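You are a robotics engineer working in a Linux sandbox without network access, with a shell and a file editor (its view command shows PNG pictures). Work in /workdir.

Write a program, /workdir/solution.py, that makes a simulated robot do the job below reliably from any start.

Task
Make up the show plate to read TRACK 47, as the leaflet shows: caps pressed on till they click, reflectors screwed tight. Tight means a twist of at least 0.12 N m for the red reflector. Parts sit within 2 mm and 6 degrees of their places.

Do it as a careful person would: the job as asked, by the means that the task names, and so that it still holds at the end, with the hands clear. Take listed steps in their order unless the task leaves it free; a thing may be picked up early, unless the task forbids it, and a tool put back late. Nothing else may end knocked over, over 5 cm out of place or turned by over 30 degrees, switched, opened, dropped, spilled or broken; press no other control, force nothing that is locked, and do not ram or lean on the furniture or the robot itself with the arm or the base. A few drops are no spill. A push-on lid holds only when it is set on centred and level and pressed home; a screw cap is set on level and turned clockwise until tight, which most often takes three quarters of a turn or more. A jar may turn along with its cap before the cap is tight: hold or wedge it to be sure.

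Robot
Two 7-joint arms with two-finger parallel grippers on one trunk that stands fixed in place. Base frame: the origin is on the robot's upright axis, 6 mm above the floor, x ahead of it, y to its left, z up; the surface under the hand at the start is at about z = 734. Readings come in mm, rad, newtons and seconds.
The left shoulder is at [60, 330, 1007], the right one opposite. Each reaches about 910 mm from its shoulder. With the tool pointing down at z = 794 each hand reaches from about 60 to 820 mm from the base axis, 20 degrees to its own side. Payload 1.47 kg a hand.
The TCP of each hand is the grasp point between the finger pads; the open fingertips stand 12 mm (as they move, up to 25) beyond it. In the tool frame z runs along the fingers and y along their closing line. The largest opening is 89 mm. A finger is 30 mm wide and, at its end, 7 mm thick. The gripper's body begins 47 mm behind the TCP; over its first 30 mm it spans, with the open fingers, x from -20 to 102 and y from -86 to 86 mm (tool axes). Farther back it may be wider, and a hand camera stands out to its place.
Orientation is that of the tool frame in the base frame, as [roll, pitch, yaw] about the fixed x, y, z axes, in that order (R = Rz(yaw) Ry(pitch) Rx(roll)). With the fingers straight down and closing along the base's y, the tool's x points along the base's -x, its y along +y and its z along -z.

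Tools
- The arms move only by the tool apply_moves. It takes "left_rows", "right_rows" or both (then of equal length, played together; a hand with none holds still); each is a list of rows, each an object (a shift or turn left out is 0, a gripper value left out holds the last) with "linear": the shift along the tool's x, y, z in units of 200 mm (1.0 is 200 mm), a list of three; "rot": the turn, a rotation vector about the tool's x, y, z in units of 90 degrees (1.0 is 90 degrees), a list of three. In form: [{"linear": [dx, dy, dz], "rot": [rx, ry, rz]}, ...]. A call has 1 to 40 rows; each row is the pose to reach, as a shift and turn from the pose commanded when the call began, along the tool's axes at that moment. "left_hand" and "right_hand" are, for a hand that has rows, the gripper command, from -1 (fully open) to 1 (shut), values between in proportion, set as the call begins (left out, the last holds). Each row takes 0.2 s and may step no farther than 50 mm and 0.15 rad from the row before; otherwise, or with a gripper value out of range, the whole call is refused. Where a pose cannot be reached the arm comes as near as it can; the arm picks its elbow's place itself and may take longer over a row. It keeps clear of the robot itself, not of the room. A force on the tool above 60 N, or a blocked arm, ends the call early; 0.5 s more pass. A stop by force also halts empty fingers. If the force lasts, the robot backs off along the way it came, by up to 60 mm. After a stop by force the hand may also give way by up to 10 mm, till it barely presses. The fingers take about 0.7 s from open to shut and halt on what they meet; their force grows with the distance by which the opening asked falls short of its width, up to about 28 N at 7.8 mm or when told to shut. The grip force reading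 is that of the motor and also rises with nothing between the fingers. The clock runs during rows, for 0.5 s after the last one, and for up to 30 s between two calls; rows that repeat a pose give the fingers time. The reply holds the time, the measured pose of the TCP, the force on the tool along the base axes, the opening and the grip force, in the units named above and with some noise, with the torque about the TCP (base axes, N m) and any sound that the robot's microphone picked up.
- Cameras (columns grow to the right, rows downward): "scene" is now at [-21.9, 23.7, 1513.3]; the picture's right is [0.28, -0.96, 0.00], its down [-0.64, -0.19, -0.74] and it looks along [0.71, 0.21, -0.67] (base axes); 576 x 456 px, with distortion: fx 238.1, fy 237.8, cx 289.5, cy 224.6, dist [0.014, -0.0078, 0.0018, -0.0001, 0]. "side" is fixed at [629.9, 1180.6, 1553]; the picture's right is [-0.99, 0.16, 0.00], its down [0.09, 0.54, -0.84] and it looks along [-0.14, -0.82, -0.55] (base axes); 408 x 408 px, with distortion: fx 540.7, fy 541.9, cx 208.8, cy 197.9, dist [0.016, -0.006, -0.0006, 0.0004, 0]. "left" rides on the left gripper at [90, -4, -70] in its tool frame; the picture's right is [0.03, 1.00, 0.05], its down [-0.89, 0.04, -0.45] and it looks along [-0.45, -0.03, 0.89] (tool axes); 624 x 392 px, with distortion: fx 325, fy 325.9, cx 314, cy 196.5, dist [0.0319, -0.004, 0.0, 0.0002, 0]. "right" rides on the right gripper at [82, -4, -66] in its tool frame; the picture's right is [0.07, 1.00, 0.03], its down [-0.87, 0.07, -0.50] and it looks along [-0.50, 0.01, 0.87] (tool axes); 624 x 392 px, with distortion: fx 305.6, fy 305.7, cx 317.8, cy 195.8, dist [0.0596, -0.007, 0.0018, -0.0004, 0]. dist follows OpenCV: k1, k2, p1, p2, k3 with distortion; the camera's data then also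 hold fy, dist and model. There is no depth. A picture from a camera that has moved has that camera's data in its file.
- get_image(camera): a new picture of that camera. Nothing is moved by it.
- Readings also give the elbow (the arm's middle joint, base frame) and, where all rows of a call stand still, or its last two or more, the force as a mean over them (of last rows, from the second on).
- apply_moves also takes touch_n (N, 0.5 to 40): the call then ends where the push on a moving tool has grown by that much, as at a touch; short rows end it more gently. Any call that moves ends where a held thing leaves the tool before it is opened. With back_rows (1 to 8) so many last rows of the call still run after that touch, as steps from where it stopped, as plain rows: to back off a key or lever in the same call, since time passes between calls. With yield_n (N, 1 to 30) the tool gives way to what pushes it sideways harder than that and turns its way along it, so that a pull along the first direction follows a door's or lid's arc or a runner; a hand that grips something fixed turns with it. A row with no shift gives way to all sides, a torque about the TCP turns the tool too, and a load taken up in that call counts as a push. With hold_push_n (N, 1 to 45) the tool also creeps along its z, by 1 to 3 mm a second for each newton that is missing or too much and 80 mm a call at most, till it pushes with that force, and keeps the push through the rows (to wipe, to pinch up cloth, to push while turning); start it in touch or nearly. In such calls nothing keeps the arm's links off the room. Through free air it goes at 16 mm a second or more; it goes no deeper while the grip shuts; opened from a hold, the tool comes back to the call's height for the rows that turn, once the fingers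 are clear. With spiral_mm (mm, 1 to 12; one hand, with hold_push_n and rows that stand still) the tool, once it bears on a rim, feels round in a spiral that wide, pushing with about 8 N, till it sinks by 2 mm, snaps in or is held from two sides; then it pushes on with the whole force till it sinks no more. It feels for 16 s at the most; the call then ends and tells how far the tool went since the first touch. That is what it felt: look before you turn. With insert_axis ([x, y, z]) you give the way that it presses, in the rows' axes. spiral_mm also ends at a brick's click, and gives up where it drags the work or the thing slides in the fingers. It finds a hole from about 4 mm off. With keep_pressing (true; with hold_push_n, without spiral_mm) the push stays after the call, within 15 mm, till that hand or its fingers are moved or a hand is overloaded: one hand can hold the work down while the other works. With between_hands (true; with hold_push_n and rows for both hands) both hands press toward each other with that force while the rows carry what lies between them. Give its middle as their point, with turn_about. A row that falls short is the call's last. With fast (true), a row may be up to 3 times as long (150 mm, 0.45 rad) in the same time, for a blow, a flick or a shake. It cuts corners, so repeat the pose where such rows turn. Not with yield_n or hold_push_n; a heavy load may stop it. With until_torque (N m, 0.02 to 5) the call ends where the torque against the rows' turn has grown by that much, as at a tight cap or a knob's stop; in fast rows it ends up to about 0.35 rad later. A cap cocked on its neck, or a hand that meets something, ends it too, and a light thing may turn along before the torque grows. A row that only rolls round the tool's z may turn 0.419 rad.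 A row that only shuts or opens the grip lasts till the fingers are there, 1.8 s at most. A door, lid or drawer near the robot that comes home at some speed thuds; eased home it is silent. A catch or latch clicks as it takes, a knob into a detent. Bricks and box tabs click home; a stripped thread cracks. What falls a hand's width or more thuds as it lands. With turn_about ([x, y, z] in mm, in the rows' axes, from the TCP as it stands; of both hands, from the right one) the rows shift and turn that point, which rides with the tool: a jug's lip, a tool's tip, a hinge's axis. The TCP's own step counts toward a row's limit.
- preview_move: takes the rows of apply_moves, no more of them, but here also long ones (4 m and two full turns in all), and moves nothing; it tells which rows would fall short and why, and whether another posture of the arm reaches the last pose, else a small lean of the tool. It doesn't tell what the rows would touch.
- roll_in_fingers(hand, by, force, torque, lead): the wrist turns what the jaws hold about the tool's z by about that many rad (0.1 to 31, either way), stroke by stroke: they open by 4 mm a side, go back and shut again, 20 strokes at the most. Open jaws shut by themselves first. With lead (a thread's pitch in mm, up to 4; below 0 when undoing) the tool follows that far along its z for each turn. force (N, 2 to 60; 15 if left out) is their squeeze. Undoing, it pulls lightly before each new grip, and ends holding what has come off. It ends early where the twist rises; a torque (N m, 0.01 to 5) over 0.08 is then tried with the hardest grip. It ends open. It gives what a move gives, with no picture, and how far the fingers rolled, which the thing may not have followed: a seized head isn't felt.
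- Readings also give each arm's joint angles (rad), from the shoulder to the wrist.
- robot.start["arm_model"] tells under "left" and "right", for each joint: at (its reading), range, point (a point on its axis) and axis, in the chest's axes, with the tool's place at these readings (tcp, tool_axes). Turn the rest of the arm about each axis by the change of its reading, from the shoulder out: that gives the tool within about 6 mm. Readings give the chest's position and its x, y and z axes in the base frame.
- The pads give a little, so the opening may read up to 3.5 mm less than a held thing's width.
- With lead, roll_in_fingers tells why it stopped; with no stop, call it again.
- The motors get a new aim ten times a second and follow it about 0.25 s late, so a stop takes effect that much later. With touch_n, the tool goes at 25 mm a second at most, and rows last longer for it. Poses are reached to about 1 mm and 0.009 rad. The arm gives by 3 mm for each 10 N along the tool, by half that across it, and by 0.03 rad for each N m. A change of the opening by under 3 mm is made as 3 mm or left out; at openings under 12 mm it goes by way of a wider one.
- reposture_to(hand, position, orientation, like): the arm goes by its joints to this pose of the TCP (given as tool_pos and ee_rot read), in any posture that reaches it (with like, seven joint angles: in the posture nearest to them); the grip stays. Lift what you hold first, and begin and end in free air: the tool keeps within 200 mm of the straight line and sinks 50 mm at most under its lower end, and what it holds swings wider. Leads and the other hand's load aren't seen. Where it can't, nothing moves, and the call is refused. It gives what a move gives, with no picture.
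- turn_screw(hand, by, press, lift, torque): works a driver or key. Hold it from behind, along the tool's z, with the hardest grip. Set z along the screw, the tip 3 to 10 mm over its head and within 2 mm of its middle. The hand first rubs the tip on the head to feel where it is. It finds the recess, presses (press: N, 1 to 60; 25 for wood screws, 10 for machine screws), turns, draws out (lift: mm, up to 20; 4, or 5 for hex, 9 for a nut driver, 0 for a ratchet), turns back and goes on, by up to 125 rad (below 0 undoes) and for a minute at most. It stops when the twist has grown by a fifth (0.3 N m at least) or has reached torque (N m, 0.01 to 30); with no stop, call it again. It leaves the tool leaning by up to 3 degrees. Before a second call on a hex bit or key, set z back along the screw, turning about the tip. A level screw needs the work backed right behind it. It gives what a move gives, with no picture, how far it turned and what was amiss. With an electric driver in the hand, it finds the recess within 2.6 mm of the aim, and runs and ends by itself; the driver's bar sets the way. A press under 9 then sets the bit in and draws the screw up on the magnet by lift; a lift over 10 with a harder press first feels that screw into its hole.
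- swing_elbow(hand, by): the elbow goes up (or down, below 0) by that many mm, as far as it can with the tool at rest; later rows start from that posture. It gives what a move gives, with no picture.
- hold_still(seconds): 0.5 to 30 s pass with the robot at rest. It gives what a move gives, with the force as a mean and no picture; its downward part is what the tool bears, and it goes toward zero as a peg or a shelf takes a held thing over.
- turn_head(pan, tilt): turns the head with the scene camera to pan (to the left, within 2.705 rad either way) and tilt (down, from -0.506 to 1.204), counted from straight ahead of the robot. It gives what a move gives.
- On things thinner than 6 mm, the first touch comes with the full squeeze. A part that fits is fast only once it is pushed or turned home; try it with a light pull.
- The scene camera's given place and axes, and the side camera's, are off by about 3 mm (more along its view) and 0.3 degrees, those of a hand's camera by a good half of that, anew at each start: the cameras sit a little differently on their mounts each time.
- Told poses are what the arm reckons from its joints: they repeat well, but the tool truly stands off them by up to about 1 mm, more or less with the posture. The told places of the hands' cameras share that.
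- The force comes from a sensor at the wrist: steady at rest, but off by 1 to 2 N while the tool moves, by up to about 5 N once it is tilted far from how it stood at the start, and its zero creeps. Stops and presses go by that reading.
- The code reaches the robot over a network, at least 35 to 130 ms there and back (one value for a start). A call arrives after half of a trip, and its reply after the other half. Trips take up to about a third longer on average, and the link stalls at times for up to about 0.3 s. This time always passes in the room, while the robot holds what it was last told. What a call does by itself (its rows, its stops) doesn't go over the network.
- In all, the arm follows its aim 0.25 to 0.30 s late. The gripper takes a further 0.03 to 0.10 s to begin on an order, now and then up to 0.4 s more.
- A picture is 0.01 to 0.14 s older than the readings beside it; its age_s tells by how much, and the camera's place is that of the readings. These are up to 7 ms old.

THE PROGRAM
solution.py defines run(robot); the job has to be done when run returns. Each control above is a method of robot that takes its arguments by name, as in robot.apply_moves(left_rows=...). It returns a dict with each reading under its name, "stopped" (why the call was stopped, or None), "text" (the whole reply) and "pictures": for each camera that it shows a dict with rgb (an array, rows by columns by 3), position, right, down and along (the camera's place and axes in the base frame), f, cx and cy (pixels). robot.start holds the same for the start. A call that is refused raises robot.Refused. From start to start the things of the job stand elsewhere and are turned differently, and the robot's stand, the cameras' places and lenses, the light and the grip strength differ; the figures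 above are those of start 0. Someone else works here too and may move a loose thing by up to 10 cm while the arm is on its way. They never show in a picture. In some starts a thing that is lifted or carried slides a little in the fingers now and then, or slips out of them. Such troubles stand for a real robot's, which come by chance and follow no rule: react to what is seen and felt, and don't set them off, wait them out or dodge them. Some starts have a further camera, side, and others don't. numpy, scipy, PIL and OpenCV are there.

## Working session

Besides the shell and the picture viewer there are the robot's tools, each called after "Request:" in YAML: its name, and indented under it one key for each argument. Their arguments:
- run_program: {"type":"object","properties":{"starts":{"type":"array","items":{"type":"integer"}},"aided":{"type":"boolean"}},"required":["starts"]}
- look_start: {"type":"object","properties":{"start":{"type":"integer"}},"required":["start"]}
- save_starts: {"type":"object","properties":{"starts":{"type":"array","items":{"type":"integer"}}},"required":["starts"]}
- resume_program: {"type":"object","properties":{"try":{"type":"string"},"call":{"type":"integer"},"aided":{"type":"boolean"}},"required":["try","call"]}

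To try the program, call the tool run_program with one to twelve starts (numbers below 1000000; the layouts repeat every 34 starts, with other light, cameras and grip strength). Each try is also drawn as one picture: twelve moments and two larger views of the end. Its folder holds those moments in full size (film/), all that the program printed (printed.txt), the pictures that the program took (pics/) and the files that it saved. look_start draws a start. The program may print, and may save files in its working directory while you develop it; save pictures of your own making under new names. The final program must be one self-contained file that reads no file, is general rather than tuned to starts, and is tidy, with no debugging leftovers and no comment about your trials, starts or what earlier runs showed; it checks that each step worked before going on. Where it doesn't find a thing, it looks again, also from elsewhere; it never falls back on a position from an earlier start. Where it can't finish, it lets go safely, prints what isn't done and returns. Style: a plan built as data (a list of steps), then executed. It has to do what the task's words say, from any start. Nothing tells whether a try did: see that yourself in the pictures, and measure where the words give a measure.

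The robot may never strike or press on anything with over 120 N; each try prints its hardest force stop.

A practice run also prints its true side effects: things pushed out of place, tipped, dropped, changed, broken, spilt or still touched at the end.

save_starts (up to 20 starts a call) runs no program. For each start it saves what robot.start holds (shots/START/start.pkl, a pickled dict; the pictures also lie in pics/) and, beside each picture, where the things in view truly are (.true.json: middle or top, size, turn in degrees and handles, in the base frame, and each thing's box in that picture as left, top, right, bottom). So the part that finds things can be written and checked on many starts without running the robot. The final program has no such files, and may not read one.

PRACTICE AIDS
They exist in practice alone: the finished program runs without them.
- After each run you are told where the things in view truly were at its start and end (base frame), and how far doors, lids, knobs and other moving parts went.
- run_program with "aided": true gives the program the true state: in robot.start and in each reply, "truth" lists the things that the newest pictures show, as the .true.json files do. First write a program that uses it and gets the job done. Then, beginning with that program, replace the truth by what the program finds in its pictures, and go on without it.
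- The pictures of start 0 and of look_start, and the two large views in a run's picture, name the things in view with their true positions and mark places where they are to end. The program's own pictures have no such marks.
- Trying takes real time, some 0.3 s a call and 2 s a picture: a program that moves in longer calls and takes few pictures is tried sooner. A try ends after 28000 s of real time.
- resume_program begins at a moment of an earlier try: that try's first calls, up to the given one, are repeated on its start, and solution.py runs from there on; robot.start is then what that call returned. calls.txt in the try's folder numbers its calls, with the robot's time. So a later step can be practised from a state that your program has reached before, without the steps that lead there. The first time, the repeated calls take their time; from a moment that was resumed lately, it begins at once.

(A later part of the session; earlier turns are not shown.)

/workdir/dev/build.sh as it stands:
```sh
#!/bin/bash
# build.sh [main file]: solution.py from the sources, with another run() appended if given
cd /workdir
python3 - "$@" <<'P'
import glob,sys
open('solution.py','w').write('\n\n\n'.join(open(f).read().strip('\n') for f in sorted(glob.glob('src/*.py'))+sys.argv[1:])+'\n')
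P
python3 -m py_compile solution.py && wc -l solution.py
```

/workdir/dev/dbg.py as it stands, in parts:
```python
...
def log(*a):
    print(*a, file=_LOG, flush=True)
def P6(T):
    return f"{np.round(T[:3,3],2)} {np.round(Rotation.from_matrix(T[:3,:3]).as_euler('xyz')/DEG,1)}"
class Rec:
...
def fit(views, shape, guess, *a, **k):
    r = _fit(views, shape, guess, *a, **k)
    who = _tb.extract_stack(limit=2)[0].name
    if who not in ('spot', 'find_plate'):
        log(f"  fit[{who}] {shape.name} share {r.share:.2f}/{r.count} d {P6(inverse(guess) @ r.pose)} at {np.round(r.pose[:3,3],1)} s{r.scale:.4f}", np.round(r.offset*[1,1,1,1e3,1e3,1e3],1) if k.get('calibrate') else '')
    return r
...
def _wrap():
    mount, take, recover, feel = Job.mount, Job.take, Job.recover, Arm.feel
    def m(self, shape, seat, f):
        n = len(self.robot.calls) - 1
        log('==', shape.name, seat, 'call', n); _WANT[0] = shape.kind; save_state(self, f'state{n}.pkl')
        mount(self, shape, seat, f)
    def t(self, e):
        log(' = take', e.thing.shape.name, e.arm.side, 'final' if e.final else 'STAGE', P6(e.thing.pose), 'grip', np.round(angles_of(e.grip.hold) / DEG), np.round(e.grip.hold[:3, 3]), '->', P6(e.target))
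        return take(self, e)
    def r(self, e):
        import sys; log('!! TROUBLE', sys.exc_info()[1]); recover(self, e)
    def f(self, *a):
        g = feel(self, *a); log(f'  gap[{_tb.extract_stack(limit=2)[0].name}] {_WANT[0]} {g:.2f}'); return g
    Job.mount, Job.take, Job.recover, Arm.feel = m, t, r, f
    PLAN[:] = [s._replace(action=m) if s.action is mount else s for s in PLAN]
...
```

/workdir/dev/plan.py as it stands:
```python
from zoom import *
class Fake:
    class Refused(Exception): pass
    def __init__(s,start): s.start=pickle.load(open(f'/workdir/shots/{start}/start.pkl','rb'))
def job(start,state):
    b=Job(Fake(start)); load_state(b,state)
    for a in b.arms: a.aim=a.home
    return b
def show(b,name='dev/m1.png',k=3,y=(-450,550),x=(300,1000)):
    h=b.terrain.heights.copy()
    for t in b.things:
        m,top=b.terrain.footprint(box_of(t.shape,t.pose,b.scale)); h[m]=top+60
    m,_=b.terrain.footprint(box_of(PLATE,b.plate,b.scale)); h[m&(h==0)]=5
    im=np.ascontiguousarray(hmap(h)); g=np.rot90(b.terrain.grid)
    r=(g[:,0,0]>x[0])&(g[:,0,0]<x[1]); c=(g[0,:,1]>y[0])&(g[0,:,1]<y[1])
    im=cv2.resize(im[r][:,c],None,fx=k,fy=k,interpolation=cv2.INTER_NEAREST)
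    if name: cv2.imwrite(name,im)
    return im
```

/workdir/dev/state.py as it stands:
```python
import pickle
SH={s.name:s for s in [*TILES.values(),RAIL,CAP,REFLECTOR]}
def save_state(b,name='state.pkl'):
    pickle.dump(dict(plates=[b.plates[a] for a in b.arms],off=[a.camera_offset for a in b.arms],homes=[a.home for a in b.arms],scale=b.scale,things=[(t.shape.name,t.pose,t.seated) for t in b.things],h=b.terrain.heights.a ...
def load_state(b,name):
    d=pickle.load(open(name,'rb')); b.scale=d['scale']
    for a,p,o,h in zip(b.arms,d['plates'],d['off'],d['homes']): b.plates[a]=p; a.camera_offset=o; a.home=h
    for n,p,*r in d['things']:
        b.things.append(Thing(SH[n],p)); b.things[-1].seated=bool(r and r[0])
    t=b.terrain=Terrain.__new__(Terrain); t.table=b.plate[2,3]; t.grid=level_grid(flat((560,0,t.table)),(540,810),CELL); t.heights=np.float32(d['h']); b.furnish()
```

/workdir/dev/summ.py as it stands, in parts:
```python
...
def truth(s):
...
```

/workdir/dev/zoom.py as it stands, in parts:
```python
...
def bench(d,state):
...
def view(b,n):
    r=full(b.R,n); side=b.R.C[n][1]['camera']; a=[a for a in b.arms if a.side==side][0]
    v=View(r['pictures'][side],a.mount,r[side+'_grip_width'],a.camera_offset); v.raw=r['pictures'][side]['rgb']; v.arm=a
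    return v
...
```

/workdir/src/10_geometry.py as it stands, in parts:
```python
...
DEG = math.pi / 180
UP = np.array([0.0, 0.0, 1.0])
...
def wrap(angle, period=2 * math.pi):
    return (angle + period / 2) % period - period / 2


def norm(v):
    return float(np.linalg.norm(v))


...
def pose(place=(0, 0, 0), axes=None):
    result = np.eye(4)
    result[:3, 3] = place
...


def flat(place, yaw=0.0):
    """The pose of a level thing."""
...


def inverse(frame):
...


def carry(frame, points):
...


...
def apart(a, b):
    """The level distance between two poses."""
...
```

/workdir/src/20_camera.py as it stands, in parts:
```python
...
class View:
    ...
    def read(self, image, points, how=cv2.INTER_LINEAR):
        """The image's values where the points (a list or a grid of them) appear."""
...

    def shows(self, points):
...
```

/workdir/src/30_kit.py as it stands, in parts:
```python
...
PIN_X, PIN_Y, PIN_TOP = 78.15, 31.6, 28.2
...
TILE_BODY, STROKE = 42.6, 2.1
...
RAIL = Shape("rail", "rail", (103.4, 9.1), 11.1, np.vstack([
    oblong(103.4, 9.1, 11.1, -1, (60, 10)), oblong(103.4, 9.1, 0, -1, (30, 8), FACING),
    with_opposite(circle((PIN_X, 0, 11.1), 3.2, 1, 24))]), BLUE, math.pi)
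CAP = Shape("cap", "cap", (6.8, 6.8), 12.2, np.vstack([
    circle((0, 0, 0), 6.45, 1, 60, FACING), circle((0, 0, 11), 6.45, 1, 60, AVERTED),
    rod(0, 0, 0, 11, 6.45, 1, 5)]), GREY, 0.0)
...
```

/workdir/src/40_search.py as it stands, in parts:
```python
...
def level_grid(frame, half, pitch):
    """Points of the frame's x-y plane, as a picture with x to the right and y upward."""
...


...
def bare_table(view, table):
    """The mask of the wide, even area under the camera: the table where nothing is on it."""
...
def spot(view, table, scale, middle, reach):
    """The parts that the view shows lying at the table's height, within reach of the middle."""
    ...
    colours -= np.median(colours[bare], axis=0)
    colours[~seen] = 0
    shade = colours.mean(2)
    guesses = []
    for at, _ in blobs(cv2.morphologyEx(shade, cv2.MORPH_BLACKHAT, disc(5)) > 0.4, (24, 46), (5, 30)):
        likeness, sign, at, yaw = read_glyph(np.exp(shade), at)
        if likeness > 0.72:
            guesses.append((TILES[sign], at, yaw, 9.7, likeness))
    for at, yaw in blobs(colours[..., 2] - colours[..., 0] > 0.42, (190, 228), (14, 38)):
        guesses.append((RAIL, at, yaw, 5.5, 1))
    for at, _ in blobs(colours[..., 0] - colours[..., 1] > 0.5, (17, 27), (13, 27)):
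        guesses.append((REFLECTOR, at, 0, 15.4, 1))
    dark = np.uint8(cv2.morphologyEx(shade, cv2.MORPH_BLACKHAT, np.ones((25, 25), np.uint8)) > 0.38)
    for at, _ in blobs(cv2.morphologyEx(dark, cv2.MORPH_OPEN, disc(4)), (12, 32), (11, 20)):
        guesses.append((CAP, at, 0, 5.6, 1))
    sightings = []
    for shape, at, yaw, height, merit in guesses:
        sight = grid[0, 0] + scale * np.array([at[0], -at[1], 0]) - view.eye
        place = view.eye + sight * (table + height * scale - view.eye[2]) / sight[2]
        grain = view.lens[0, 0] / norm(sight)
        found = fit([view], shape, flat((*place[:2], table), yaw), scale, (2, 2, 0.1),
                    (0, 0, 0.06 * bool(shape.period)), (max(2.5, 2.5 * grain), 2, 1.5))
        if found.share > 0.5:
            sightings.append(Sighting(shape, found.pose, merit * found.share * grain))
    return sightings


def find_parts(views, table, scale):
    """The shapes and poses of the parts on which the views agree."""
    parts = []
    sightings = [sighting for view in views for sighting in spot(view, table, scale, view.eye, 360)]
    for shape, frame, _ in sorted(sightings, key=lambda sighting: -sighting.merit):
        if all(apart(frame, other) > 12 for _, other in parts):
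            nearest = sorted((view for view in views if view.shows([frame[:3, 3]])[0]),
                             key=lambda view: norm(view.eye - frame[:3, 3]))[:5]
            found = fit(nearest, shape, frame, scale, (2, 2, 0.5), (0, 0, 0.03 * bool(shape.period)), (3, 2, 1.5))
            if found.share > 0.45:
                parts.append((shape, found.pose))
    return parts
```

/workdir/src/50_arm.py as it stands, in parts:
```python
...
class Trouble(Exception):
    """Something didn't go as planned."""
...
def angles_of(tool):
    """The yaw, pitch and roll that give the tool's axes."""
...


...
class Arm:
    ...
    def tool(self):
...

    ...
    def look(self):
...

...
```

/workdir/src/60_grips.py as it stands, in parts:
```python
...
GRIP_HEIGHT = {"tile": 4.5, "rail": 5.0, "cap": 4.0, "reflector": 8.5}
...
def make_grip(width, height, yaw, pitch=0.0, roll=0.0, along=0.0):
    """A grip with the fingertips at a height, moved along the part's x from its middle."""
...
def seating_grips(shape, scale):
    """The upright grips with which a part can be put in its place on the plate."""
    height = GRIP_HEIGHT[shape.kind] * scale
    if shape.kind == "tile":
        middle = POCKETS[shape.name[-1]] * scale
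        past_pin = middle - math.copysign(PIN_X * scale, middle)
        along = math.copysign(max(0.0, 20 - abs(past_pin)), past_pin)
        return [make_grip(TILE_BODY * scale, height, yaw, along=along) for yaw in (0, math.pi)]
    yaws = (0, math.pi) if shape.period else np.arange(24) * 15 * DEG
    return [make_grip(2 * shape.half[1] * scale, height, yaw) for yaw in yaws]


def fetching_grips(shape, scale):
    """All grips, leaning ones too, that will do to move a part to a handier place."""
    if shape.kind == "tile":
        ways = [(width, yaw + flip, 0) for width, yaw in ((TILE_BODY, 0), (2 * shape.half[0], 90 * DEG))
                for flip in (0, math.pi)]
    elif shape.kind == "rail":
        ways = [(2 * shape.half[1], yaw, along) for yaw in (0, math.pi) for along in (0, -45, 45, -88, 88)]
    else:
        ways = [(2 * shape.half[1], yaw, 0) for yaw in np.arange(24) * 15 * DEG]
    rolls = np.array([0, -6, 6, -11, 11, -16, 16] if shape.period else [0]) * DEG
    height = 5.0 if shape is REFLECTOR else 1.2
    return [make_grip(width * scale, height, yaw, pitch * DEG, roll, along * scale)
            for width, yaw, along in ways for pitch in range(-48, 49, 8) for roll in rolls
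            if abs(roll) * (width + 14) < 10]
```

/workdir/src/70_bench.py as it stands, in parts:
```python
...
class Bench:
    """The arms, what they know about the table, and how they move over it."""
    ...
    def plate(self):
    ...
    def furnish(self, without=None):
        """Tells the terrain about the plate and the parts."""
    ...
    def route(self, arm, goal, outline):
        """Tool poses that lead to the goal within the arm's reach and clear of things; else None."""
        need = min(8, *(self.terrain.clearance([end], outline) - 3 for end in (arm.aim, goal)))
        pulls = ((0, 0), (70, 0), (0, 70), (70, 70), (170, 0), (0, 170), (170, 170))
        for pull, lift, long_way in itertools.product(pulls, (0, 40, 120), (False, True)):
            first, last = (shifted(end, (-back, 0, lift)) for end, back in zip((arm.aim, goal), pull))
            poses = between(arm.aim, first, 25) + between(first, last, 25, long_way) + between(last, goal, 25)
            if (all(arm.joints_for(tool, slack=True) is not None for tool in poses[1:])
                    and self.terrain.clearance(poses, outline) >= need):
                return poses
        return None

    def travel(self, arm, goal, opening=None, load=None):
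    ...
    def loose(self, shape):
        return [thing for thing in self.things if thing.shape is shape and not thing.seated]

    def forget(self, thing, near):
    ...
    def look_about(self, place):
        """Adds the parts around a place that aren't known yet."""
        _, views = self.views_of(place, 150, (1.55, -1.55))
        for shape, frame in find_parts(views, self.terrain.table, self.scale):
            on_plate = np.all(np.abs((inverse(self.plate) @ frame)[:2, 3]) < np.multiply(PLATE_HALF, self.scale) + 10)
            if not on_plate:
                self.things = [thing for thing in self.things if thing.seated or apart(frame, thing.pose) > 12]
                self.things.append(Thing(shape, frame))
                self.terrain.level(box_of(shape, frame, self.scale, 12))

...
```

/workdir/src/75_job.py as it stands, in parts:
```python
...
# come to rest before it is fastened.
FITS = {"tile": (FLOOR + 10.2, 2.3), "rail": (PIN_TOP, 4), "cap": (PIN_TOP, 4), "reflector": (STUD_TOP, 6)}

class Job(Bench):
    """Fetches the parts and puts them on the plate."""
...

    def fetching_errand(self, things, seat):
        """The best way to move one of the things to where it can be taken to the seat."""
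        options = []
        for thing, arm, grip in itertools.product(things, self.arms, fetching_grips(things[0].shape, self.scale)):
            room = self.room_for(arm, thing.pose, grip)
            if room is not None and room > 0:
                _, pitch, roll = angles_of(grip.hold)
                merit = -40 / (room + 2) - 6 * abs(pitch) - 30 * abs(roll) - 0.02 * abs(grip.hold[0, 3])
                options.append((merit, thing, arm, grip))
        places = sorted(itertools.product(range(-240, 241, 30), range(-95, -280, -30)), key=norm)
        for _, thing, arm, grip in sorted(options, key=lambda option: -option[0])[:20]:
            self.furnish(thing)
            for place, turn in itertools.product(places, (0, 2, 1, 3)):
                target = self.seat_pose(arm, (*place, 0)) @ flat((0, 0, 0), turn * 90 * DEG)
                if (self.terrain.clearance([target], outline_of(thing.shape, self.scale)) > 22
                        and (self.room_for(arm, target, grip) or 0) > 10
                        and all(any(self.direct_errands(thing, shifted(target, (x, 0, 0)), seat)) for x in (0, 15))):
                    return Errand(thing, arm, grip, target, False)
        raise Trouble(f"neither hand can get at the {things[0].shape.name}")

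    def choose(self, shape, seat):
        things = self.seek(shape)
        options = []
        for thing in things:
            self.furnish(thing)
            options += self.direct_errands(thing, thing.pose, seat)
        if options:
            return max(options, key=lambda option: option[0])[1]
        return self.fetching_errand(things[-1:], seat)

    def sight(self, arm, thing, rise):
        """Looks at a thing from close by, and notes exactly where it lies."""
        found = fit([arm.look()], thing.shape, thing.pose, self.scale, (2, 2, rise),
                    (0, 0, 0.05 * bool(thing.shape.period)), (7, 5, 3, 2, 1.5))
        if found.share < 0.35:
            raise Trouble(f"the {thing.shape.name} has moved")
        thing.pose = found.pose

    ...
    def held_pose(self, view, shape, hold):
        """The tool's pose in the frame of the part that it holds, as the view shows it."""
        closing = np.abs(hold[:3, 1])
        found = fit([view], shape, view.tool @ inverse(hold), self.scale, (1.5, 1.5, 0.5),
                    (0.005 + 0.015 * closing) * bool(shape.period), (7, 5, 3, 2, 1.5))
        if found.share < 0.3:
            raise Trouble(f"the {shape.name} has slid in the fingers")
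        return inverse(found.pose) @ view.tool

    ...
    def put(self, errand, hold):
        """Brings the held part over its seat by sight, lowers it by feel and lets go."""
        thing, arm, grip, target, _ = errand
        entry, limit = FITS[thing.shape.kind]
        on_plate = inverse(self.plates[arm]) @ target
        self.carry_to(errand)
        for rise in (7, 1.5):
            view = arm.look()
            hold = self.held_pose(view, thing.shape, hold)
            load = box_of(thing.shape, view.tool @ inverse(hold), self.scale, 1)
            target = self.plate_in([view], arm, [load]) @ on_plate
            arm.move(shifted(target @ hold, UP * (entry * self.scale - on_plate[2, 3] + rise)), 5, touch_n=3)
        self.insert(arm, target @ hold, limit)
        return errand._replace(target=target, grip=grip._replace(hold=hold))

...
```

```bash
cd /workdir && awk '/take rail left final .455/{f=1} f{print} /== cap/{if(f)exit}' runs/026_start0/log.txt | grep -v ' pic\|apply l 1 ' | cut -c1-150 | sed 's/q3=[-0-9.]*//' | awk '/gap\[insert/{n++} n<2||n>11{print} n>=2&&n<=11&&/gap/{printf "%s ",$3}' | grep -v 'find_parts' | cut -c1-130
```

```text
 = take rail left final [455.73 159.06 734.31] [  0.1  -0.1 -88.6] grip [180.  -0.   0.] [ 0.  0. 30.] -> [553.61  39.46 744.55] [
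   #318 530.7 repos l 0  [455.4, 168.0, 804.3] F[0.0, -0.3, -0.8] Tz0.02 w32.5  
   #319 537.6 apply l 31 {'left_hand': 0.27} [455.3, 159.0, 806.6] F[0.2, -0.2, -0.3] Tz0.01 w32.5  
     true clamp rail [455.0, 159.0, 739.0] yaw -88.0 tilt 0 in tool [-0.   0.3 67.6]
  fit[sight] rail share 0.93/173 d [ 0.52  0.58 -0.59] [0.  0.  0.1] at [456.3 158.6 733.7] s1.0165 
   #321 538.8 apply l 2  [456.6, 158.4, 806.5] F[-0.4, 0.3, -0.1] Tz0.02 w32.5  
   #322 541.2 apply l 9 {'touch_n': 2.5} [456.4, 158.6, 763.8] F[0.1, -0.1, 0.0] Tz0.02 w32.5  
   #323 543.2 apply l 14 {'touch_n': 2.5} [456.5, 158.6, 759.2] F[-0.3, -0.1, 0.6] Tz0.02 w32.5  row 7: touch
   #324 544.3 apply l 2  [457.0, 158.6, 759.1] F[-1.5, 0.7, 4.3] Tz0.02 w32.5  
  gap[touch_table] rail 0.05
     true clamp rail [455.0, 159.0, 739.0] yaw -88.0 tilt 0 in tool [-0.5  2.  20.1]
  fit[sight] rail share 0.42/98 d [ 0.22 -0.03 -0.04] [ 0.   0.  -0.1] at [456.3 158.3 734.7] s1.0165 
   #326 545.5 apply l 2  [456.2, 158.2, 764.2] F[0.1, 0.1, -0.3] Tz0.02 w32.5  
   #327 547.1 apply l 3 {'left_hand': 0.67} [456.3, 158.2, 764.2] F[0.0, 0.1, -0.1] Tz0.01 w18.4  
   #328 549.0 apply l 6  [456.0, 158.5, 806.4] F[-0.1, -0.2, -0.6] Tz0.02 w18.4  
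   #329 550.2 repos l 0  [455.9, 158.4, 806.2] F[0.3, -0.3, -0.6] Tz0.03 w18.4  
   #330 552.6 apply l 9  [553.4, 39.6, 806.4] F[-0.2, -0.3, -0.7] Tz0.02 w18.4  
     true clamp rail [616.0, 42.0, 749.0] yaw -88.0 tilt 0 in tool [ -1.  -62.5  57.5]
     true clamp rail [552.0, 40.0, 779.0] yaw -89.0 tilt 0 in tool [-0.4  1.4 27.4]
  fit[held_pose] rail share 0.57/75 d [-1.05  0.01 -0.41] [0.  2.3 0.1] at [553.3  40.7 776.4] s1.0165 
  fit[plate_in] plate share 0.64/14 d [-0.17  0.    0.01] [-0.  0.  0.] at [585.7  40.4 734.7] s1.0165 
   #332 554.1 apply l 3 {'touch_n': 3} [553.5, 39.2, 800.8] F[0.3, -0.1, -0.6] Tz0.02 w18.4  
     true clamp rail [616.0, 42.0, 749.0] yaw -88.0 tilt 0 in tool [ -3.3 -62.5  51.8]
     true clamp rail [553.0, 39.0, 773.0] yaw -89.0 tilt 2 in tool [-0.9  0.5 27.8]
  fit[held_pose] rail share 0.64/74 d [ 0.59  0.01 -0.18] [ 0.   0.5 -0. ] at [553.5  38.8 770.3] s1.0165 
  fit[plate_in] plate share 0.57/14 d [-0.25 -0.07 -0.  ] [-0.  0.  0.] at [585.7  40.5 734.7] s1.0165 
   #334 555.5 apply l 3 {'touch_n': 3} [553.1, 40.1, 795.0] F[0.3, -0.1, -0.6] Tz0.03 w18.4  
   #335 559.7 apply l 25 {'touch_n': 2.5} [553.8, 40.6, 780.9] F[-0.1, 0.2, 0.9] Tz0.0 w18.4  row 18: touch
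   #336 560.8 apply l 2  [554.1, 40.8, 780.9] F[-0.3, 0.1, 3.1] Tz0.05 w18.4  
  gap[insert] rail 6.29
   #339 564.1 apply l 13 {'touch_n': 2.5} [553.6, 40.7, 781.5] F[0.2, 0.3, 0.8] Tz0.0 w18.4  row 5: touch
   #340 565.2 apply l 2  [553.7, 40.3, 780.6] F[0.0, 0.0, 2.6] Tz0.06 w18.4  
5.99 5.89 5.59 5.39 5.79 5.39 5.59 5.59 5.89 5.69   gap[insert] rail 5.39
!! TROUBLE the part doesn't go into its seat
   #383 616.5 apply l 4  [553.7, 43.6, 806.0] F[0.3, 0.2, -0.7] Tz0.01 w18.4  
   #384 617.5 repos l 0  [553.8, 43.5, 805.7] F[0.6, 0.2, -0.5] Tz0.01 w18.4  
   #385 620.1 apply l 9  [455.8, 159.4, 806.2] F[0.1, -0.3, -0.7] Tz0.02 w18.4  
   #386 622.4 apply l 8 {'touch_n': 2.5} [456.4, 158.7, 770.0] F[0.6, 0.2, -0.9] Tz0.02 w18.4  
   #387 624.3 apply l 11 {'touch_n': 2.5} [457.1, 158.8, 766.6] F[0.3, 0.0, 0.5] Tz0.02 w18.4  row 7: touch
   #388 625.4 apply l 2  [456.5, 158.3, 766.0] F[0.8, 0.1, 1.4] Tz0.05 w18.4  
  gap[set_down] rail 1.46
   #390 627.7 apply l 3 {'left_hand': 0.27} [456.4, 158.2, 766.3] F[0.2, -0.1, -0.3] Tz0.02 w32.5  
   #391 629.5 apply l 5  [456.5, 159.4, 806.4] F[0.3, 0.1, -0.1] Tz0.01 w32.5  
   #392 630.9 apply l 3 {'left_hand': 0.16} [456.5, 159.4, 806.4] F[0.3, 0.5, -0.4] Tz0.02 w37.6  
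   #393 632.2 apply l 3  [456.0, 159.1, 821.1] F[0.5, 0.0, -0.4] Tz0.01 w37.6  
   #394 633.1 repos l 0  [455.9, 159.2, 821.0] F[0.5, 0.1, -0.9] Tz0.01 w37.6  
   #395 635.8 apply l 6  [465.8, 182.0, 884.4] F[0.0, 0.0, -0.3] Tz0.02 w37.6  
     true clamp rail [455.0, 159.0, 739.0] yaw -89.0 tilt 0 in tool [ 25.1   1.2 145.5]
   #397 642.8 apply l 31  [445.4, 134.6, 884.8] F[0.7, -0.1, -0.2] Tz0.02 w37.6  
     true clamp rail [455.0, 159.0, 739.0] yaw -89.0 tilt 0 in tool [ 26.5  -1.4 145.7]
   #399 650.5 apply l 32  [597.6, 62.5, 884.4] F[0.2, 0.0, -0.5] Tz0.02 w37.6  
     true clamp rail [616.0, 42.0, 749.0] yaw -89.0 tilt 0 in tool [ 10.  -26.3 135.3]
   #401 657.5 apply l 31  [572.8, 17.3, 885.1] F[0.1, 0.1, -0.5] Tz0.02 w37.6  
     true clamp rail [616.0, 42.0, 749.0] yaw -89.0 tilt 0 in tool [ 43.   25.3 136.1]
 = take rail left final [456.49 162.14 733.82] [  0.    0.  -88.7] grip [180.  -0.   0.] [ 0.  0. 30.] -> [553.61  39.46 744.55] [
   #403 664.5 apply l 26 {'left_hand': 0.27} [456.3, 162.0, 806.6] F[0.6, 0.2, -0.4] Tz0.02 w32.5  
     true clamp rail [455.0, 159.0, 739.0] yaw -89.0 tilt 0 in tool [ 3.1  1.5 67.6]
  fit[sight] rail share 0.93/172 d [ 3.34 -0.33 -0.36] [ 0.  0. -0.] at [456.2 158.8 733.5] s1.0165 
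   #405 665.6 apply l 2  [456.0, 158.6, 806.5] F[0.4, -0.1, -0.3] Tz0.02 w32.5  
   #406 668.1 apply l 9 {'touch_n': 2.5} [455.7, 158.6, 763.5] F[0.4, 0.5, -0.1] Tz0.03 w32.5  
   #407 670.1 apply l 14 {'touch_n': 2.5} [456.3, 158.5, 759.2] F[0.4, 0.0, -0.2] Tz0.02 w32.5  row 7: touch
   #408 671.2 apply l 2  [456.7, 158.5, 759.1] F[-1.0, 1.1, 4.2] Tz-0.01 w32.5  
  gap[touch_table] rail 0.11
     true clamp rail [455.0, 159.0, 739.0] yaw -89.0 tilt 0 in tool [-0.5  1.8 20.1]
  fit[sight] rail share 0.54/98 d [ 0.46  0.24 -0.04] [0. 0. 0.] at [456.5 158.3 734.7] s1.0165 
   #410 672.4 apply l 2  [456.3, 158.4, 764.0] F[0.1, -0.1, -0.4] Tz0.02 w32.5  
   #411 674.0 apply l 3 {'left_hand': 0.67} [456.4, 158.4, 764.0] F[0.1, 0.0, -0.8] Tz0.02 w18.4  
   #412 675.9 apply l 6  [456.3, 158.5, 806.5] F[0.3, 0.3, -1.5] Tz0.02 w18.4  
   #413 676.9 repos l 0  [456.5, 157.8, 806.2] F[0.1, -0.1, -0.5] Tz0.03 w18.4  
   #414 679.4 apply l 9  [553.7, 39.1, 806.7] F[0.3, -0.1, -0.6] Tz0.02 w18.4  
     true clamp rail [616.0, 42.0, 749.0] yaw -89.0 tilt 0 in tool [ -1.6 -62.1  57.9]
     true clamp rail [553.0, 40.0, 781.0] yaw -89.0 tilt 0 in tool [-1.   0.8 25.7]
  fit[held_pose] rail share 0.73/74 d [-0.27  0.17 -0.29] [ 0.   1.2 -0. ] at [553.5  39.1 776.7] s1.0165 
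  fit[plate_in] plate share 0.50/14 d [-0.28 -0.76 -0.13] [-0.   0.  -0.1] at [585.   40.5 734.6] s1.0165 
   #416 680.8 apply l 3 {'touch_n': 3} [552.9, 40.0, 799.6] F[0.9, 0.0, -0.3] Tz0.02 w18.4  
     true clamp rail [616.0, 42.0, 749.0] yaw -89.0 tilt 0 in tool [ -1.8 -63.2  50.5]
     true clamp rail [552.0, 40.0, 774.0] yaw -89.0 tilt 2 in tool [-0.7  0.9 25.6]
  fit[held_pose] rail share 0.68/74 d [-0.03  0.08 -0.16] [ 0.   0.1 -0.1] at [553.   39.5 769.9] s1.0165 
  fit[plate_in] plate share 0.64/14 d [-0.22 -0.4  -0.08] [-0.  0. -0.] at [585.3  40.4 734.6] s1.0165 
   #418 682.1 apply l 3 {'touch_n': 3} [553.1, 40.0, 794.5] F[0.7, 0.0, -0.5] Tz0.01 w18.4  
   #419 687.1 apply l 25 {'touch_n': 2.5} [553.2, 40.0, 776.6] F[0.5, 0.4, 0.5] Tz0.01 w18.4  row 21: touch
   #420 688.1 apply l 2  [553.2, 39.8, 776.3] F[-0.1, 0.0, 2.4] Tz0.08 w18.4  
  gap[insert] rail 2.08
   #422 690.5 apply l 3 {'left_hand': 0.47} [552.9, 39.9, 776.9] F[0.3, 0.2, -0.2] Tz0.02 w23.6  
   #423 691.9 apply l 4  [552.8, 40.7, 806.9] F[0.3, 0.1, -0.2] Tz0.02 w23.6  
     true clamp rail [616.0, 42.0, 749.0] yaw -89.0 tilt 0 in tool [ -1.1 -63.2  57.9]
     true clamp rail [552.0, 40.0, 749.0] yaw -89.0 tilt 0 in tool [-0.7  0.8 57.9]
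  fit[plate_in] plate share 0.74/54 d [ 0.02 -0.14 -0.24] [-0.  0. -0.] at [585.6  40.2 734.5] s1.0165 
  fit[misfit] rail share 0.84/153 d [ 0.69  0.29 -0.47] [0.  0.3 0. ] at [553.4  39.  743.8] s1.0165 
== cap (-78.15, 31.6, 20.3) call 424
```

```bash
cd /workdir/dev && cat > held.py <<'E'
from plan import *
import re
def last_state(d): return sorted(glob.glob(f'{d}/state*.pkl'),key=lambda f:int(f.split('state')[1][:-4] or 0))[-1]
def held_cases(d):
    b=bench(d,last_state(d)); L=open(d+'/log.txt').read().split('\n'); n=None; first=True
    for i,l in enumerate(L):
        if l.startswith(' = take'): first=True; yaw=float(re.search(r'grip \[\s*([-\d.]+)',l).group(1))
        m=re.match(r'   #(\d+) pic',l)
        if m: n=int(m.group(1))
        m=re.match(r'  fit\[held_pose\] (.*) share',l)
        if m and first:
            first=False; sh=SH[m.group(1)]; v=view(b,n)
            g=min(seating_grips(sh,b.scale),key=lambda g:abs(wrap(angles_of(g.hold)[0]-yaw*DEG)))
            tr=[carry(inverse(v.tool),t['centre']) for t in b.R.C[n][2]['truth'] if sh.kind in t['name'] and 'centre' in t]
            yield b,n,v,sh,g,(min(tr,key=norm) if tr else None)
if __name__=='__main__':
  for s in (0,4,9,28):
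    for b,n,v,sh,g,tr in held_cases(f'runs/026_start{s}'):
        G=v.tool@inverse(g.hold); out=[]
        for z in (0.5,3):
            f=fit([v],sh,G,b.scale,(3,1.5,z),0.005*bool(sh.period),(7,5,3,2,1.5)); out+=[carry(inverse(v.tool)@f.pose,(0,0,sh.height/2)).round(1),round(f.share,2)]
        print(s,n,v.arm.side[0],sh.name.ljust(9),*out,'true',None if tr is None else tr.round(1))
E
python3 held.py
```

```text
0 90 l tile T    [ 7.7 -0.4 22.4] 0.57 [11.3  0.3 17.9] 0.57 true [ 6.1  0.6 23.4]
0 113 l tile R    [-3.  -0.3 22.6] 0.56 [-2.8 -0.3 22.4] 0.57 true [-5.   1.2 23.4]
0 155 l tile A    [-0.4 -0.4 22.2] 0.47 [ 2.  -0.7 20.1] 0.57 true [-1.8  0.9 24. ]
0 197 l tile C    [-0.6 -0.4 22.6] 0.49 [ 0.4 -0.3 21.4] 0.41 true [-1.3  0.4 23.1]
0 220 l tile K    [ 0.8 -0.3 22.6] 0.38 [ 1.8 -0.1 21.4] 0.38 true [-0.2  1.2 23.1]
0 243 l tile 4    [ 3.2 -0.2 22.7] 0.51 [ 3.4 -0.2 22.5] 0.51 true [ 2.6  0.4 23.6]
0 266 l tile 7    [-8.3 -0.3 22.6] 0.64 [-7.8 -0.2 22. ] 0.61 true [-9.9  0.5 24.3]
0 289 l rail      [ 0.6 -0.2 24.9] 0.77 [ 0.6 -0.2 26.2] 0.83 true [-0.8  0.4 25.9]
0 331 l rail      [-0.4  0.  24.5] 0.49 [-1.  -0.3 28.2] 0.75 true [-0.6  1.3 27.3]
0 415 l rail      [ 0.  -0.2 24.8] 0.72 [ 0.  -0.3 26. ] 0.77 true [-1.1  0.3 25.3]
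4 90 l tile T    [ 8.3  0.2 22.3] 0.63 [ 9.6  0.4 20.8] 0.61 true [ 7.5  0.5 24.1]
4 113 l tile R    [-4.   0.1 22.4] 0.56 [-3.5  0.2 21.9] 0.57 true [-5.   1.4 24. ]
4 167 l tile A    [ 0.1  0.  22.7] 0.58 [ 0.1  0.  22.6] 0.58 true [-0.5  0.5 24.3]
4 211 r tile C    [-0.5  0.2 22.1] 0.7 [-0.1  0.2 21.7] 0.7 true [-2.   0.5 22.3]
4 257 r tile K    [-2.4  0.2 22.6] 0.52 [-2.3  0.2 22.5] 0.53 true [-3.1  0.4 22.8]
4 338 r tile K    [-0.6  0.2 22.6] 0.48 [-0.5  0.2 22.5] 0.49 true [-1.1  1.1 22.6]
4 382 r tile 4    [-4.4  0.1 22.3] 0.71 [-3.7  0.1 21.7] 0.71 true [-5.3  0.8 22.7]
4 442 r tile 7    [ 8.8  0.1 22.8] 0.7 [ 8.8  0.2 22.8] 0.7 true [ 7.   0.4 23.4]
4 465 r rail      [-0.3  0.2 24.7] 0.78 [-0.5  0.3 26.2] 0.82 true [-0.2  0.3 24.5]
4 509 r rail      [-0.6  0.2 24.7] 0.76 [-0.7  0.3 26. ] 0.82 true [-0.8  0.6 24.5]
4 536 r cap       [-0.6  0.2 22.6] 1.0 [-0.6  0.2 22.6] 1.0 true [-0.3  0.6 23.2]
4 571 r cap       [-0.5  0.2 22.7] 1.0 [-0.6  0.2 22.9] 1.0 true [-0.3  0.6 23.4]
4 608 r cap       [-1.4  0.2 22.6] 0.98 [ 2.7  0.6 19. ] 0.5 true [-1.1  0.8 22.6]
4 645 r cap       [-1.2  0.3 22.7] 1.0 [-1.3  0.3 22.7] 1.0 true [-1.   1.3 23.1]
4 680 r reflector [-0.1  0.2 24.3] 0.83 [ 0.   0.2 24.1] 0.81 true [-0.1  0.4 24.4]
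4 716 r reflector [ 0.2  0.3 24.3] 0.79 [ 0.1  0.3 24.4] 0.81 true [ 0.7  0.6 24.8]
9 91 l tile T    [ 8.9  0.4 22. ] 0.73 [11.1  0.9 19.7] 0.76 true [ 7.4 -0.6 22.4]
9 131 l tile R    [-4.   0.2 22.4] 0.57 [-3.3  0.3 21.7] 0.59 true [-5.1 -1.1 22.5]
9 154 l tile A    [-0.6  0.2 22.5] 0.55 [-0.3  0.2 22.3] 0.56 true [-1.1 -1.9 22. ]
9 342 l tile C    [-0.7  0.3 22.2] 0.47 [-0.2  0.3 21.7] 0.48 true [-1.6 -0.9 22.7]
9 388 l tile K    [-0.3  0.3 22.4] 0.38 [ 0.6  0.3 21.5] 0.41 true [-0.7 -0.7 21.7]
9 431 r tile 4    [ 2.9 -0.2 22.6] 0.67 [ 3.7 -0.3 21.6] 0.67 true [ 0.9  0.4 23.4]
9 475 r tile 7    [-9.5 -0.3 22.4] 0.52 [-8.  -0.  20.8] 0.63 true [-11.4   0.8  23. ]
9 500 r rail      [-0.7 -0.3 24.6] 0.74 [-0.8 -0.2 25.1] 0.82 true [ 1.4 -0.4 25. ]
9 543 l rail      [-0.2  0.4 24.3] 0.72 [-0.4  0.4 24.7] 0.71 true [-0.3 -1.  23.1]
9 567 r cap       [ 0.6 -0.2 22.7] 1.0 [ 0.4 -0.2 23. ] 1.0 true [ 0.6 -2.  23.7]
9 604 r cap       [-0.1 -0.2 22.6] 1.0 [-0.1 -0.2 22.7] 1.0 true [-0.6 -1.3 23.2]
9 639 r cap       [-0.4 -0.1 22.5] 0.93 [-0.3 -0.1 22.4] 0.93 true [-0.8 -1.8 23.1]
28 91 l tile T    [ 8.6 -0.2 22.4] 0.6 [11.   0.4 19.2] 0.69 true [ 8.1  0.2 24.6]
28 165 l tile R    [-2.9 -0.2 22.4] 0.54 [-2.4 -0.1 21.9] 0.56 true [-3.   0.6 24. ]
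28 220 r tile A    [-0.5  0.2 22.6] 0.62 [ 0.   0.2 22.1] 0.66 true [-0.2 -1.  24.4]
28 337 r tile C    [ 0.6  0.  22.7] 0.64 [ 0.6  0.  22.6] 0.64 true [ 0.1 -1.1 24.3]
28 360 r tile K    [-0.7  0.1 22.7] 0.66 [-0.6  0.1 22.5] 0.65 true [-2.1  1.4 23.6]
28 404 r tile 4    [-3.7  0.  22.3] 0.6 [-2.8  0.1 21.4] 0.71 true [-4.2 -1.3 23.3]
28 427 r tile 7    [ 8.  -0.  22.3] 0.71 [ 8.6 -0.2 21.6] 0.72 true [ 8.4 -1.1 23.7]
28 450 r rail      [ 1.2 -0.  24.8] 0.76 [-1.5  0.  26.3] 0.85 true [ 2.2 -1.5 25. ]
28 473 r rail      [ 1.1  0.2 24.8] 0.68 [-2.3  0.1 26.8] 0.83 true [ 2.3 -1.5 25.7]
28 496 r cap       [-0.6  0.2 22.9] 0.73 [-1.4  0.2 23.7] 0.89 true [-2.4 -0.8 24. ]
28 527 r cap       [-1.1 -0.  23.1] 0.95 [-2.3  0.  24.4] 1.0 true [-2.4 -0.7 23.8]
28 558 r cap       [-1.  -0.  23.1] 0.98 [-2.4  0.  24.5] 0.98 true [-2.9 -0.7 24. ]
28 589 r cap       [-0.6 -0.  23.1] 1.0 [-1.7  0.  24.3] 1.0 true [-1.9 -1.5 24.2]
28 619 r reflector [-0.   0.1 24.6] 1.0 [-0.3  0.1 25. ] 0.96 true [-1.7 -0.9 26.5]
28 679 r reflector [-0.4  0.  24.5] 0.94 [-0.6  0.  24.7] 0.94 true [-1.7 -1.3 26.2]
```

```bash
cd /workdir/dev && cat > sp.py <<'E'
from held import *
rows=[]
for s in sys.argv[1:]:
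    d=f'runs/{s}'; b=bench(d,last_state(d))
    for n in b.R.files:
        if b.R.files[n] is None: continue
        v=view(b,n)
        if v.tool[2,3]-b.plate[2,3]<60: continue
        for si in spot(v,b.plates[v.arm][2,3],b.scale,v.eye,360):
            f=fit([v],si.shape,si.pose,b.scale,(2,2,0.1),0,(1.5,))
            key=si.shape.kind if si.shape.kind!='tile' else f' {si.shape.name[-1].lower()} tile'
            T=[t for t in b.R.C[n][2]['truth'] if 'centre' in t and (key in t['name'] or (si.shape.name[-1] in '471' and 'tile' in t['name'] and 'letter' not in t['name']))]
            e=min([norm(np.array(t['centre'])-si.pose[:3,3]-UP*si.shape.height/2) for t in T]+[999])
            rows.append((s,n,si.shape.name,si.pose,f.share,f.count,v.lens[0,0]/norm(v.eye-si.pose[:3,3]),e))
pickle.dump(rows,open(f'dev/sp_{sys.argv[1]}.pkl','wb'))
E
(python3 sp.py 026_start0 026_start4 026_start12 & python3 sp.py 026_start9 026_start28; wait); python3 - <<'E'
import pickle,glob,numpy as np
R=sum([pickle.load(open(f,'rb')) for f in glob.glob('/workdir/dev/sp_*.pkl')],[])
for k in ('tile','rail','cap','refl'):
    T=[r for r in R if r[2].startswith(k) and r[-1]<8]; F=[r for r in R if r[2].startswith(k) and r[-1]>=8]
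    print(k,len(T),np.percentile([r[4] for r in T],[0,5,10,25,50]).round(2),'false',len(F))
    for r in sorted(F,key=lambda r:-r[4])[:12]: print('   ',r[0][4:],r[1],r[2],r[3][:2,3].round(),round(r[4],2),r[5],round(r[6],2),round(r[7]))
E
```

```text
tile 593 [0.5  0.64 0.74 0.92 0.98] false 208
    start0 4 tile P [682. 372.] 1.0 211 0.68 999
    start0 6 tile 1 [522. 268.] 1.0 151 0.72 137
    start0 8 tile 1 [522. 268.] 1.0 130 0.69 137
    start0 10 tile P [682. 372.] 1.0 211 0.72 999
    start0 15 tile 1 [522. 269.] 1.0 151 0.83 138
    start0 21 tile P [682. 372.] 1.0 211 0.77 999
    start4 4 tile 1 [575. 124.] 1.0 151 0.85 232
    start4 8 tile P [750. 228.] 1.0 211 0.76 999
    start4 10 tile P [750. 228.] 1.0 211 0.81 999
    start4 13 tile P [750. 229.] 1.0 211 0.89 999
    start4 15 tile P [750. 228.] 1.0 211 0.94 999
    start4 429 tile 1 [574. 123.] 1.0 128 0.98 270
rail 61 [0.5  0.55 0.61 0.77 0.83] false 5
    start0 404 rail [456. 168.] 0.69 164 1.92 9
    start0 301 rail [735.  47.] 0.59 196 1.91 10
    start0 400 rail [620.  49.] 0.57 218 1.38 12
    start28 496 rail [ 639. -187.] 0.55 190 1.78 16
    start0 301 rail [608.  22.] 0.53 180 1.46 24
cap 172 [0.52 0.77 0.86 1.   1.  ] false 37
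    start4 32 cap [ 934. -616.] 0.78 23 0.66 281
    start28 527 cap [ 481. -400.] 0.74 35 0.88 14
    start9 244 cap [556. 524.] 0.69 49 1.0 726
    start4 10 cap [921.  34.] 0.69 70 0.66 474
    start0 61 cap [884.  12.] 0.68 37 0.77 273
    start12 10 cap [894. -91.] 0.67 57 0.74 225
    start9 116 cap [527. 478.] 0.66 70 0.9 691
    start4 10 cap [850. 465.] 0.64 70 0.58 824
    start28 15 cap [709. 460.] 0.61 70 0.77 689
    start0 400 cap [918. 176.] 0.6 40 0.7 421
    start4 13 cap [726. 358.] 0.6 70 0.88 691
    start4 125 cap [667. 541.] 0.6 70 0.86 866
refl 125 [0.54 0.74 0.82 0.92 1.  ] false 2
    start28 13 reflector [878. 379.] 0.68 60 0.73 501
    start28 15 reflector [866. 388.] 0.58 60 0.77 508
```

```bash
cd /workdir && cp -r src src_v1 && python3 - <<'E'
import re
def sub(f,a,b):
    s=open(f).read(); assert s.count(a)==1,(f,a,s.count(a)); open(f,'w').write(s.replace(a,b))
sub('src/60_grips.py','''        along = math.copysign(max(0.0, 20 - abs(past_pin)), past_pin)
''','''        along = math.copysign(20, past_pin) - past_pin if abs(past_pin) < 20 else 3
''')
sub('src/60_grips.py','''    """The upright grips with which a part can be put in its place on the plate."""''','''    """The upright grips with which a part can be put in its place, clear of pins and laid tiles."""''')
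s=open('src/60_grips.py').read()
s=s[:s.index('def fetching_grips')]+'''def fetching_grips(shape, scale):
    """All grips, leaning ones too, that will do to move a part to a handier place."""
    if shape.kind == "tile":
        ways = [(TILE_BODY, GRIP_HEIGHT["tile"], 0, 0), (2 * shape.half[0], 1.2, 90 * DEG, 0)]
    elif shape.kind == "rail":
        ways = [(2 * shape.half[1], 1.2, 0, along) for along in (0, -45, 45, -88, 88)]
    else:
        ways = [(2 * shape.half[1], 1.2 if shape is CAP else 5.0, yaw, 0) for yaw in np.arange(12) * 15 * DEG]
    rolls = np.array([0, -6, 6, -11, 11, -16, 16] if shape.period else [0]) * DEG
    return [make_grip(width * scale, height, yaw + flip, pitch * DEG, roll, along * scale)
            for width, height, yaw, along in ways for flip in (0, math.pi) for pitch in range(-48, 49, 8)
            for roll in rolls if height + abs(roll) * (width + 7) < shape.height - 2.5]
'''
open('src/60_grips.py','w').write(s)
sub('src/40_search.py','(190, 228), (14, 38)','(203, 228), (14, 38)')
sub('src/40_search.py','''        if found.share > 0.5:
''','''        if found.share > (0.5 if shape.period else 0.8):
''')
s=open('src/40_search.py').read()
s=s[:s.index('def find_parts')]+'''def covers_middle(shape, frame, other):
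    return bool(np.all(np.abs((inverse(frame) @ other)[:2, 3]) < np.add(shape.half, 3)))


def find_parts(views, table, scale):
    """The shapes and poses of the parts on which the views agree."""
    parts = []
    sightings = [sighting for view in views for sighting in spot(view, table, scale, view.eye, 360)]
    for shape, frame, _ in sorted(sightings, key=lambda sighting: -sighting.merit):
        if not any(covers_middle(*part, frame) for part in parts):
            nearest = sorted((view for view in views if view.shows([frame[:3, 3]])[0]),
                             key=lambda view: norm(view.eye - frame[:3, 3]))[:5]
            shares = [fit([view], shape, frame, scale, (2, 2, 0.5), (0, 0, 0.03 * bool(shape.period)),
                          (6, 3, 2, 1.5)).share for view in nearest]
            if shares and np.percentile(shares, 75) > (0.5 if shape.period else 0.75):
                parts.append((shape, frame))
    return parts
'''
open('src/40_search.py','w').write(s)
sub('src/70_bench.py','''[thing for thing in self.things if thing.seated or apart(frame, thing.pose) > 12]''','''[thing for thing in self.things
                               if thing.seated or not covers_middle(shape, frame, thing.pose)]''')
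sub('src/75_job.py','''    def fetching_errand(self, things, seat):
        """The best way to move one of the things to where it can be taken to the seat."""
        options = []
        for thing, arm, grip in itertools.product(things, self.arms, fetching_grips(things[0].shape, self.scale)):
''','''    def fetching_errand(self, thing, seat):
        """The best way to move a thing to where it can be taken to the seat; else None."""
        self.furnish(thing)
        options = []
        for arm, grip in itertools.product(self.arms, fetching_grips(thing.shape, self.scale)):
''')
sub('src/75_job.py','options.append((merit, thing, arm, grip))','options.append((merit, arm, grip))')
sub('src/75_job.py','''        for _, thing, arm, grip in sorted(options, key=lambda option: -option[0])[:20]:
            self.furnish(thing)
''','''        for _, arm, grip in sorted(options, key=lambda option: -option[0])[:20]:
''')
sub('src/75_job.py','''        raise Trouble(f"neither hand can get at the {things[0].shape.name}")
''','''        return None
''')
sub('src/75_job.py','''        return self.fetching_errand(things[-1:], seat)
''','''        for thing in sorted(things, key=lambda thing: apart(thing.pose, self.plate)):
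            errand = self.fetching_errand(thing, seat)
            if errand:
                return errand
        raise Trouble(f"neither hand can get at the {shape.name}")
''')
sub('src/75_job.py','''        closing = np.abs(hold[:3, 1])
        found = fit([view], shape, view.tool @ inverse(hold), self.scale, (1.5, 1.5, 0.5),
                    (0.005 + 0.015 * closing) * bool(shape.period), (7, 5, 3, 2, 1.5))
''','''        found = fit([view], shape, view.tool @ inverse(hold), self.scale, (1.5, 1.5, 0.5),
                    (0, 0, 0.005 * bool(shape.period)), (7, 5, 3, 2, 1.5))
''')
sub('src/75_job.py','"rail": (PIN_TOP, 4), "cap": (PIN_TOP, 4)','"rail": (PIN_TOP, 5), "cap": (PIN_TOP, 5)')
E
cd dev && cat > fp.py <<'E'
from held import *
for s in sys.argv[1:]:
    d=f'runs/{s}'; b=bench(d,last_state(d)); n0=min(int(f.split('state')[1][:-4]) for f in glob.glob(d+'/state*.pkl'))
    V=[view(b,n) for n in b.R.files if n<n0]; t=time.time()
    P=find_parts(V,b.plate[2,3],b.scale); print(s,round(time.time()-t,1),sorted(p[0].name[-3:] for p in P))
E
python3 fp.py 026_start{0,4,9,12,28}
```

```text
026_start0 5.1 ['ail', 'ail', 'cap', 'cap', 'cap', 'cap', 'e 1', 'e 4', 'e 7', 'e A', 'e C', 'e K', 'e P', 'e R', 'e T', 'tor', 'tor']
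026_start4 4.6 ['ail', 'ail', 'cap', 'cap', 'cap', 'cap', 'e 1', 'e 4', 'e 7', 'e A', 'e C', 'e K', 'e P', 'e R', 'e T', 'tor', 'tor']
026_start9 4.4 ['ail', 'ail', 'cap', 'cap', 'cap', 'cap', 'e 1', 'e 4', 'e 7', 'e A', 'e C', 'e K', 'e P', 'e R', 'e T', 'tor', 'tor']
026_start12 4.3 ['ail', 'ail', 'cap', 'cap', 'cap', 'cap', 'e 1', 'e 4', 'e 7', 'e A', 'e C', 'e K', 'e P', 'e R', 'e T', 'tor', 'tor']
026_start28 4.7 ['ail', 'cap', 'cap', 'cap', 'cap', 'e 1', 'e 4', 'e 7', 'e A', 'e C', 'e K', 'e P', 'e R', 'e T', 'tor', 'tor']
```

```bash
cd /workdir/dev && python3 - <<'E'
from held import *
d='runs/026_start28'; b=bench(d,last_state(d)); n0=77
for n in b.R.files:
    if n>n0: break
    v=view(b,n); table=b.plate[2,3]; scale=b.scale
    frame = flat((*v.eye[:2], table + 10 * scale)); grid = level_grid(frame, (360, 360), scale); seen = v.shows(grid)
    bare = v.read(bare_table(v, table), grid, cv2.INTER_NEAREST) > 0
    colours = np.log(v.read(v.rgb, grid) + 15); colours -= np.median(colours[bare], axis=0); colours[~seen] = 0
    m=colours[..., 2] - colours[..., 0] > 0.42
    o=[np.round(sorted(cv2.minAreaRect(c)[1])) for c in cv2.findContours(np.uint8(m), cv2.RETR_LIST, cv2.CHAIN_APPROX_SIMPLE)[0] if max(cv2.minAreaRect(c)[1])>150]
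    print(n,o,[(s.pose[:2,3].round(),round(s.merit,2)) for s in spot(v,table,scale,v.eye,360) if s.shape is RAIL])
print([(k,t['centre'],t['yaw']) for k,t in truth(28).items() if 'rail' in k[0]])
E
```

```text
4 [] []
6 [] []
8 [] []
10 [] []
13 [] []
15 [] []
19 [] []
22 [] []
24 [array([ 19., 174.]), array([ 20., 207.])] [(array([ 497., -248.]), np.float64(0.85))]
26 [array([ 19., 210.])] [(array([ 498., -247.]), np.float64(0.79))]
28 [] []
30 [] []
33 [array([ 20., 191.])] []
35 [array([ 22., 196.])] []
39 [array([ 19., 206.])] [(array([ 497., -247.]), np.float64(0.8))]
41 [] []
43 [] []
45 [] []
47 [array([ 24., 206.])] [(array([ 498., -248.]), np.float64(0.9))]
49 [] []
51 [] []
53 [] []
62 [] []
64 [] []
66 [] []
68 [] []
70 [array([ 25., 159.])] []
72 [array([ 20., 210.])] [(array([ 496., -248.]), np.float64(0.98))]
[(('clamp rail', (700.0, -522.0, 742.0)), [700.0, -522.0, 742.0], 131.0), (('clamp rail', (496.0, -248.0, 742.0)), [496.0, -248.0, 742.0], -85.0)]
```

```bash
cd /workdir && cat > dev/ed.py <<'E'
def sub(f,a,b):
    f='/workdir/src/'+[x for x in __import__('os').listdir('/workdir/src') if x.startswith(str(f))][0]
    s=open(f).read(); assert s.count(a)==1,(f,a,s.count(a)); open(f,'w').write(s.replace(a,b))
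E
cd dev && python3 - <<'E'
from ed import *
sub(40,'(203, 228)','(185, 228)')
sub(75,'''        found = fit([arm.look()], thing.shape, thing.pose, self.scale, (2, 2, rise),
                    (0, 0, 0.05 * bool(thing.shape.period)), (7, 5, 3, 2, 1.5))
''','''        view = arm.look()
        found = max((fit([view], thing.shape, thing.pose @ pose((x, y, 0)), self.scale, (2, 2, rise),
                         (0, 0, 0.05 * bool(thing.shape.period)), (7, 5, 3, 2, 1.5))
                     for x in (0, -6, 6, -12, 12) for y in (0, -6, 6)), key=lambda result: result.share)
''')
E
cd .. && dev/build.sh dev/state.py dev/dbg.py && python3 - <<'E'
s=open('/workdir/dev/dbg.py').read()
s=s.replace("""    if who not in ('spot', 'find_plate'):""","""    if who not in ('spot', 'find_plate', 'find_parts', '<listcomp>') and (who != '<genexpr>' or k.get('calibrate')):""")
s=s.replace("""    Job.mount, Job.take,""","""    sight = Job.sight
    def si(self, arm, thing, *a):
        old = thing.pose.copy(); r = sight(self, arm, thing, *a); log('  sight', P6(inverse(old) @ thing.pose), 'at', np.round(thing.pose[:3, 3], 1)); return r
    Job.sight = si
    la = Bench.look_about
    def lo(self, place):
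        old = list(self.things); la(self, place); log('  look_about', np.round(place), [(t.shape.name, np.round(t.pose[:3, 3]).tolist()) for t in self.things if t not in old and all(apart(t.pose, o.pose) > 5 for o in old)])
    Bench.look_about = lo
    Job.mount, Job.take,""")
open('/workdir/dev/dbg.py','w').write(s)
E
dev/build.sh dev/state.py dev/dbg.py
```

```text
1525 solution.py
1533 solution.py
```

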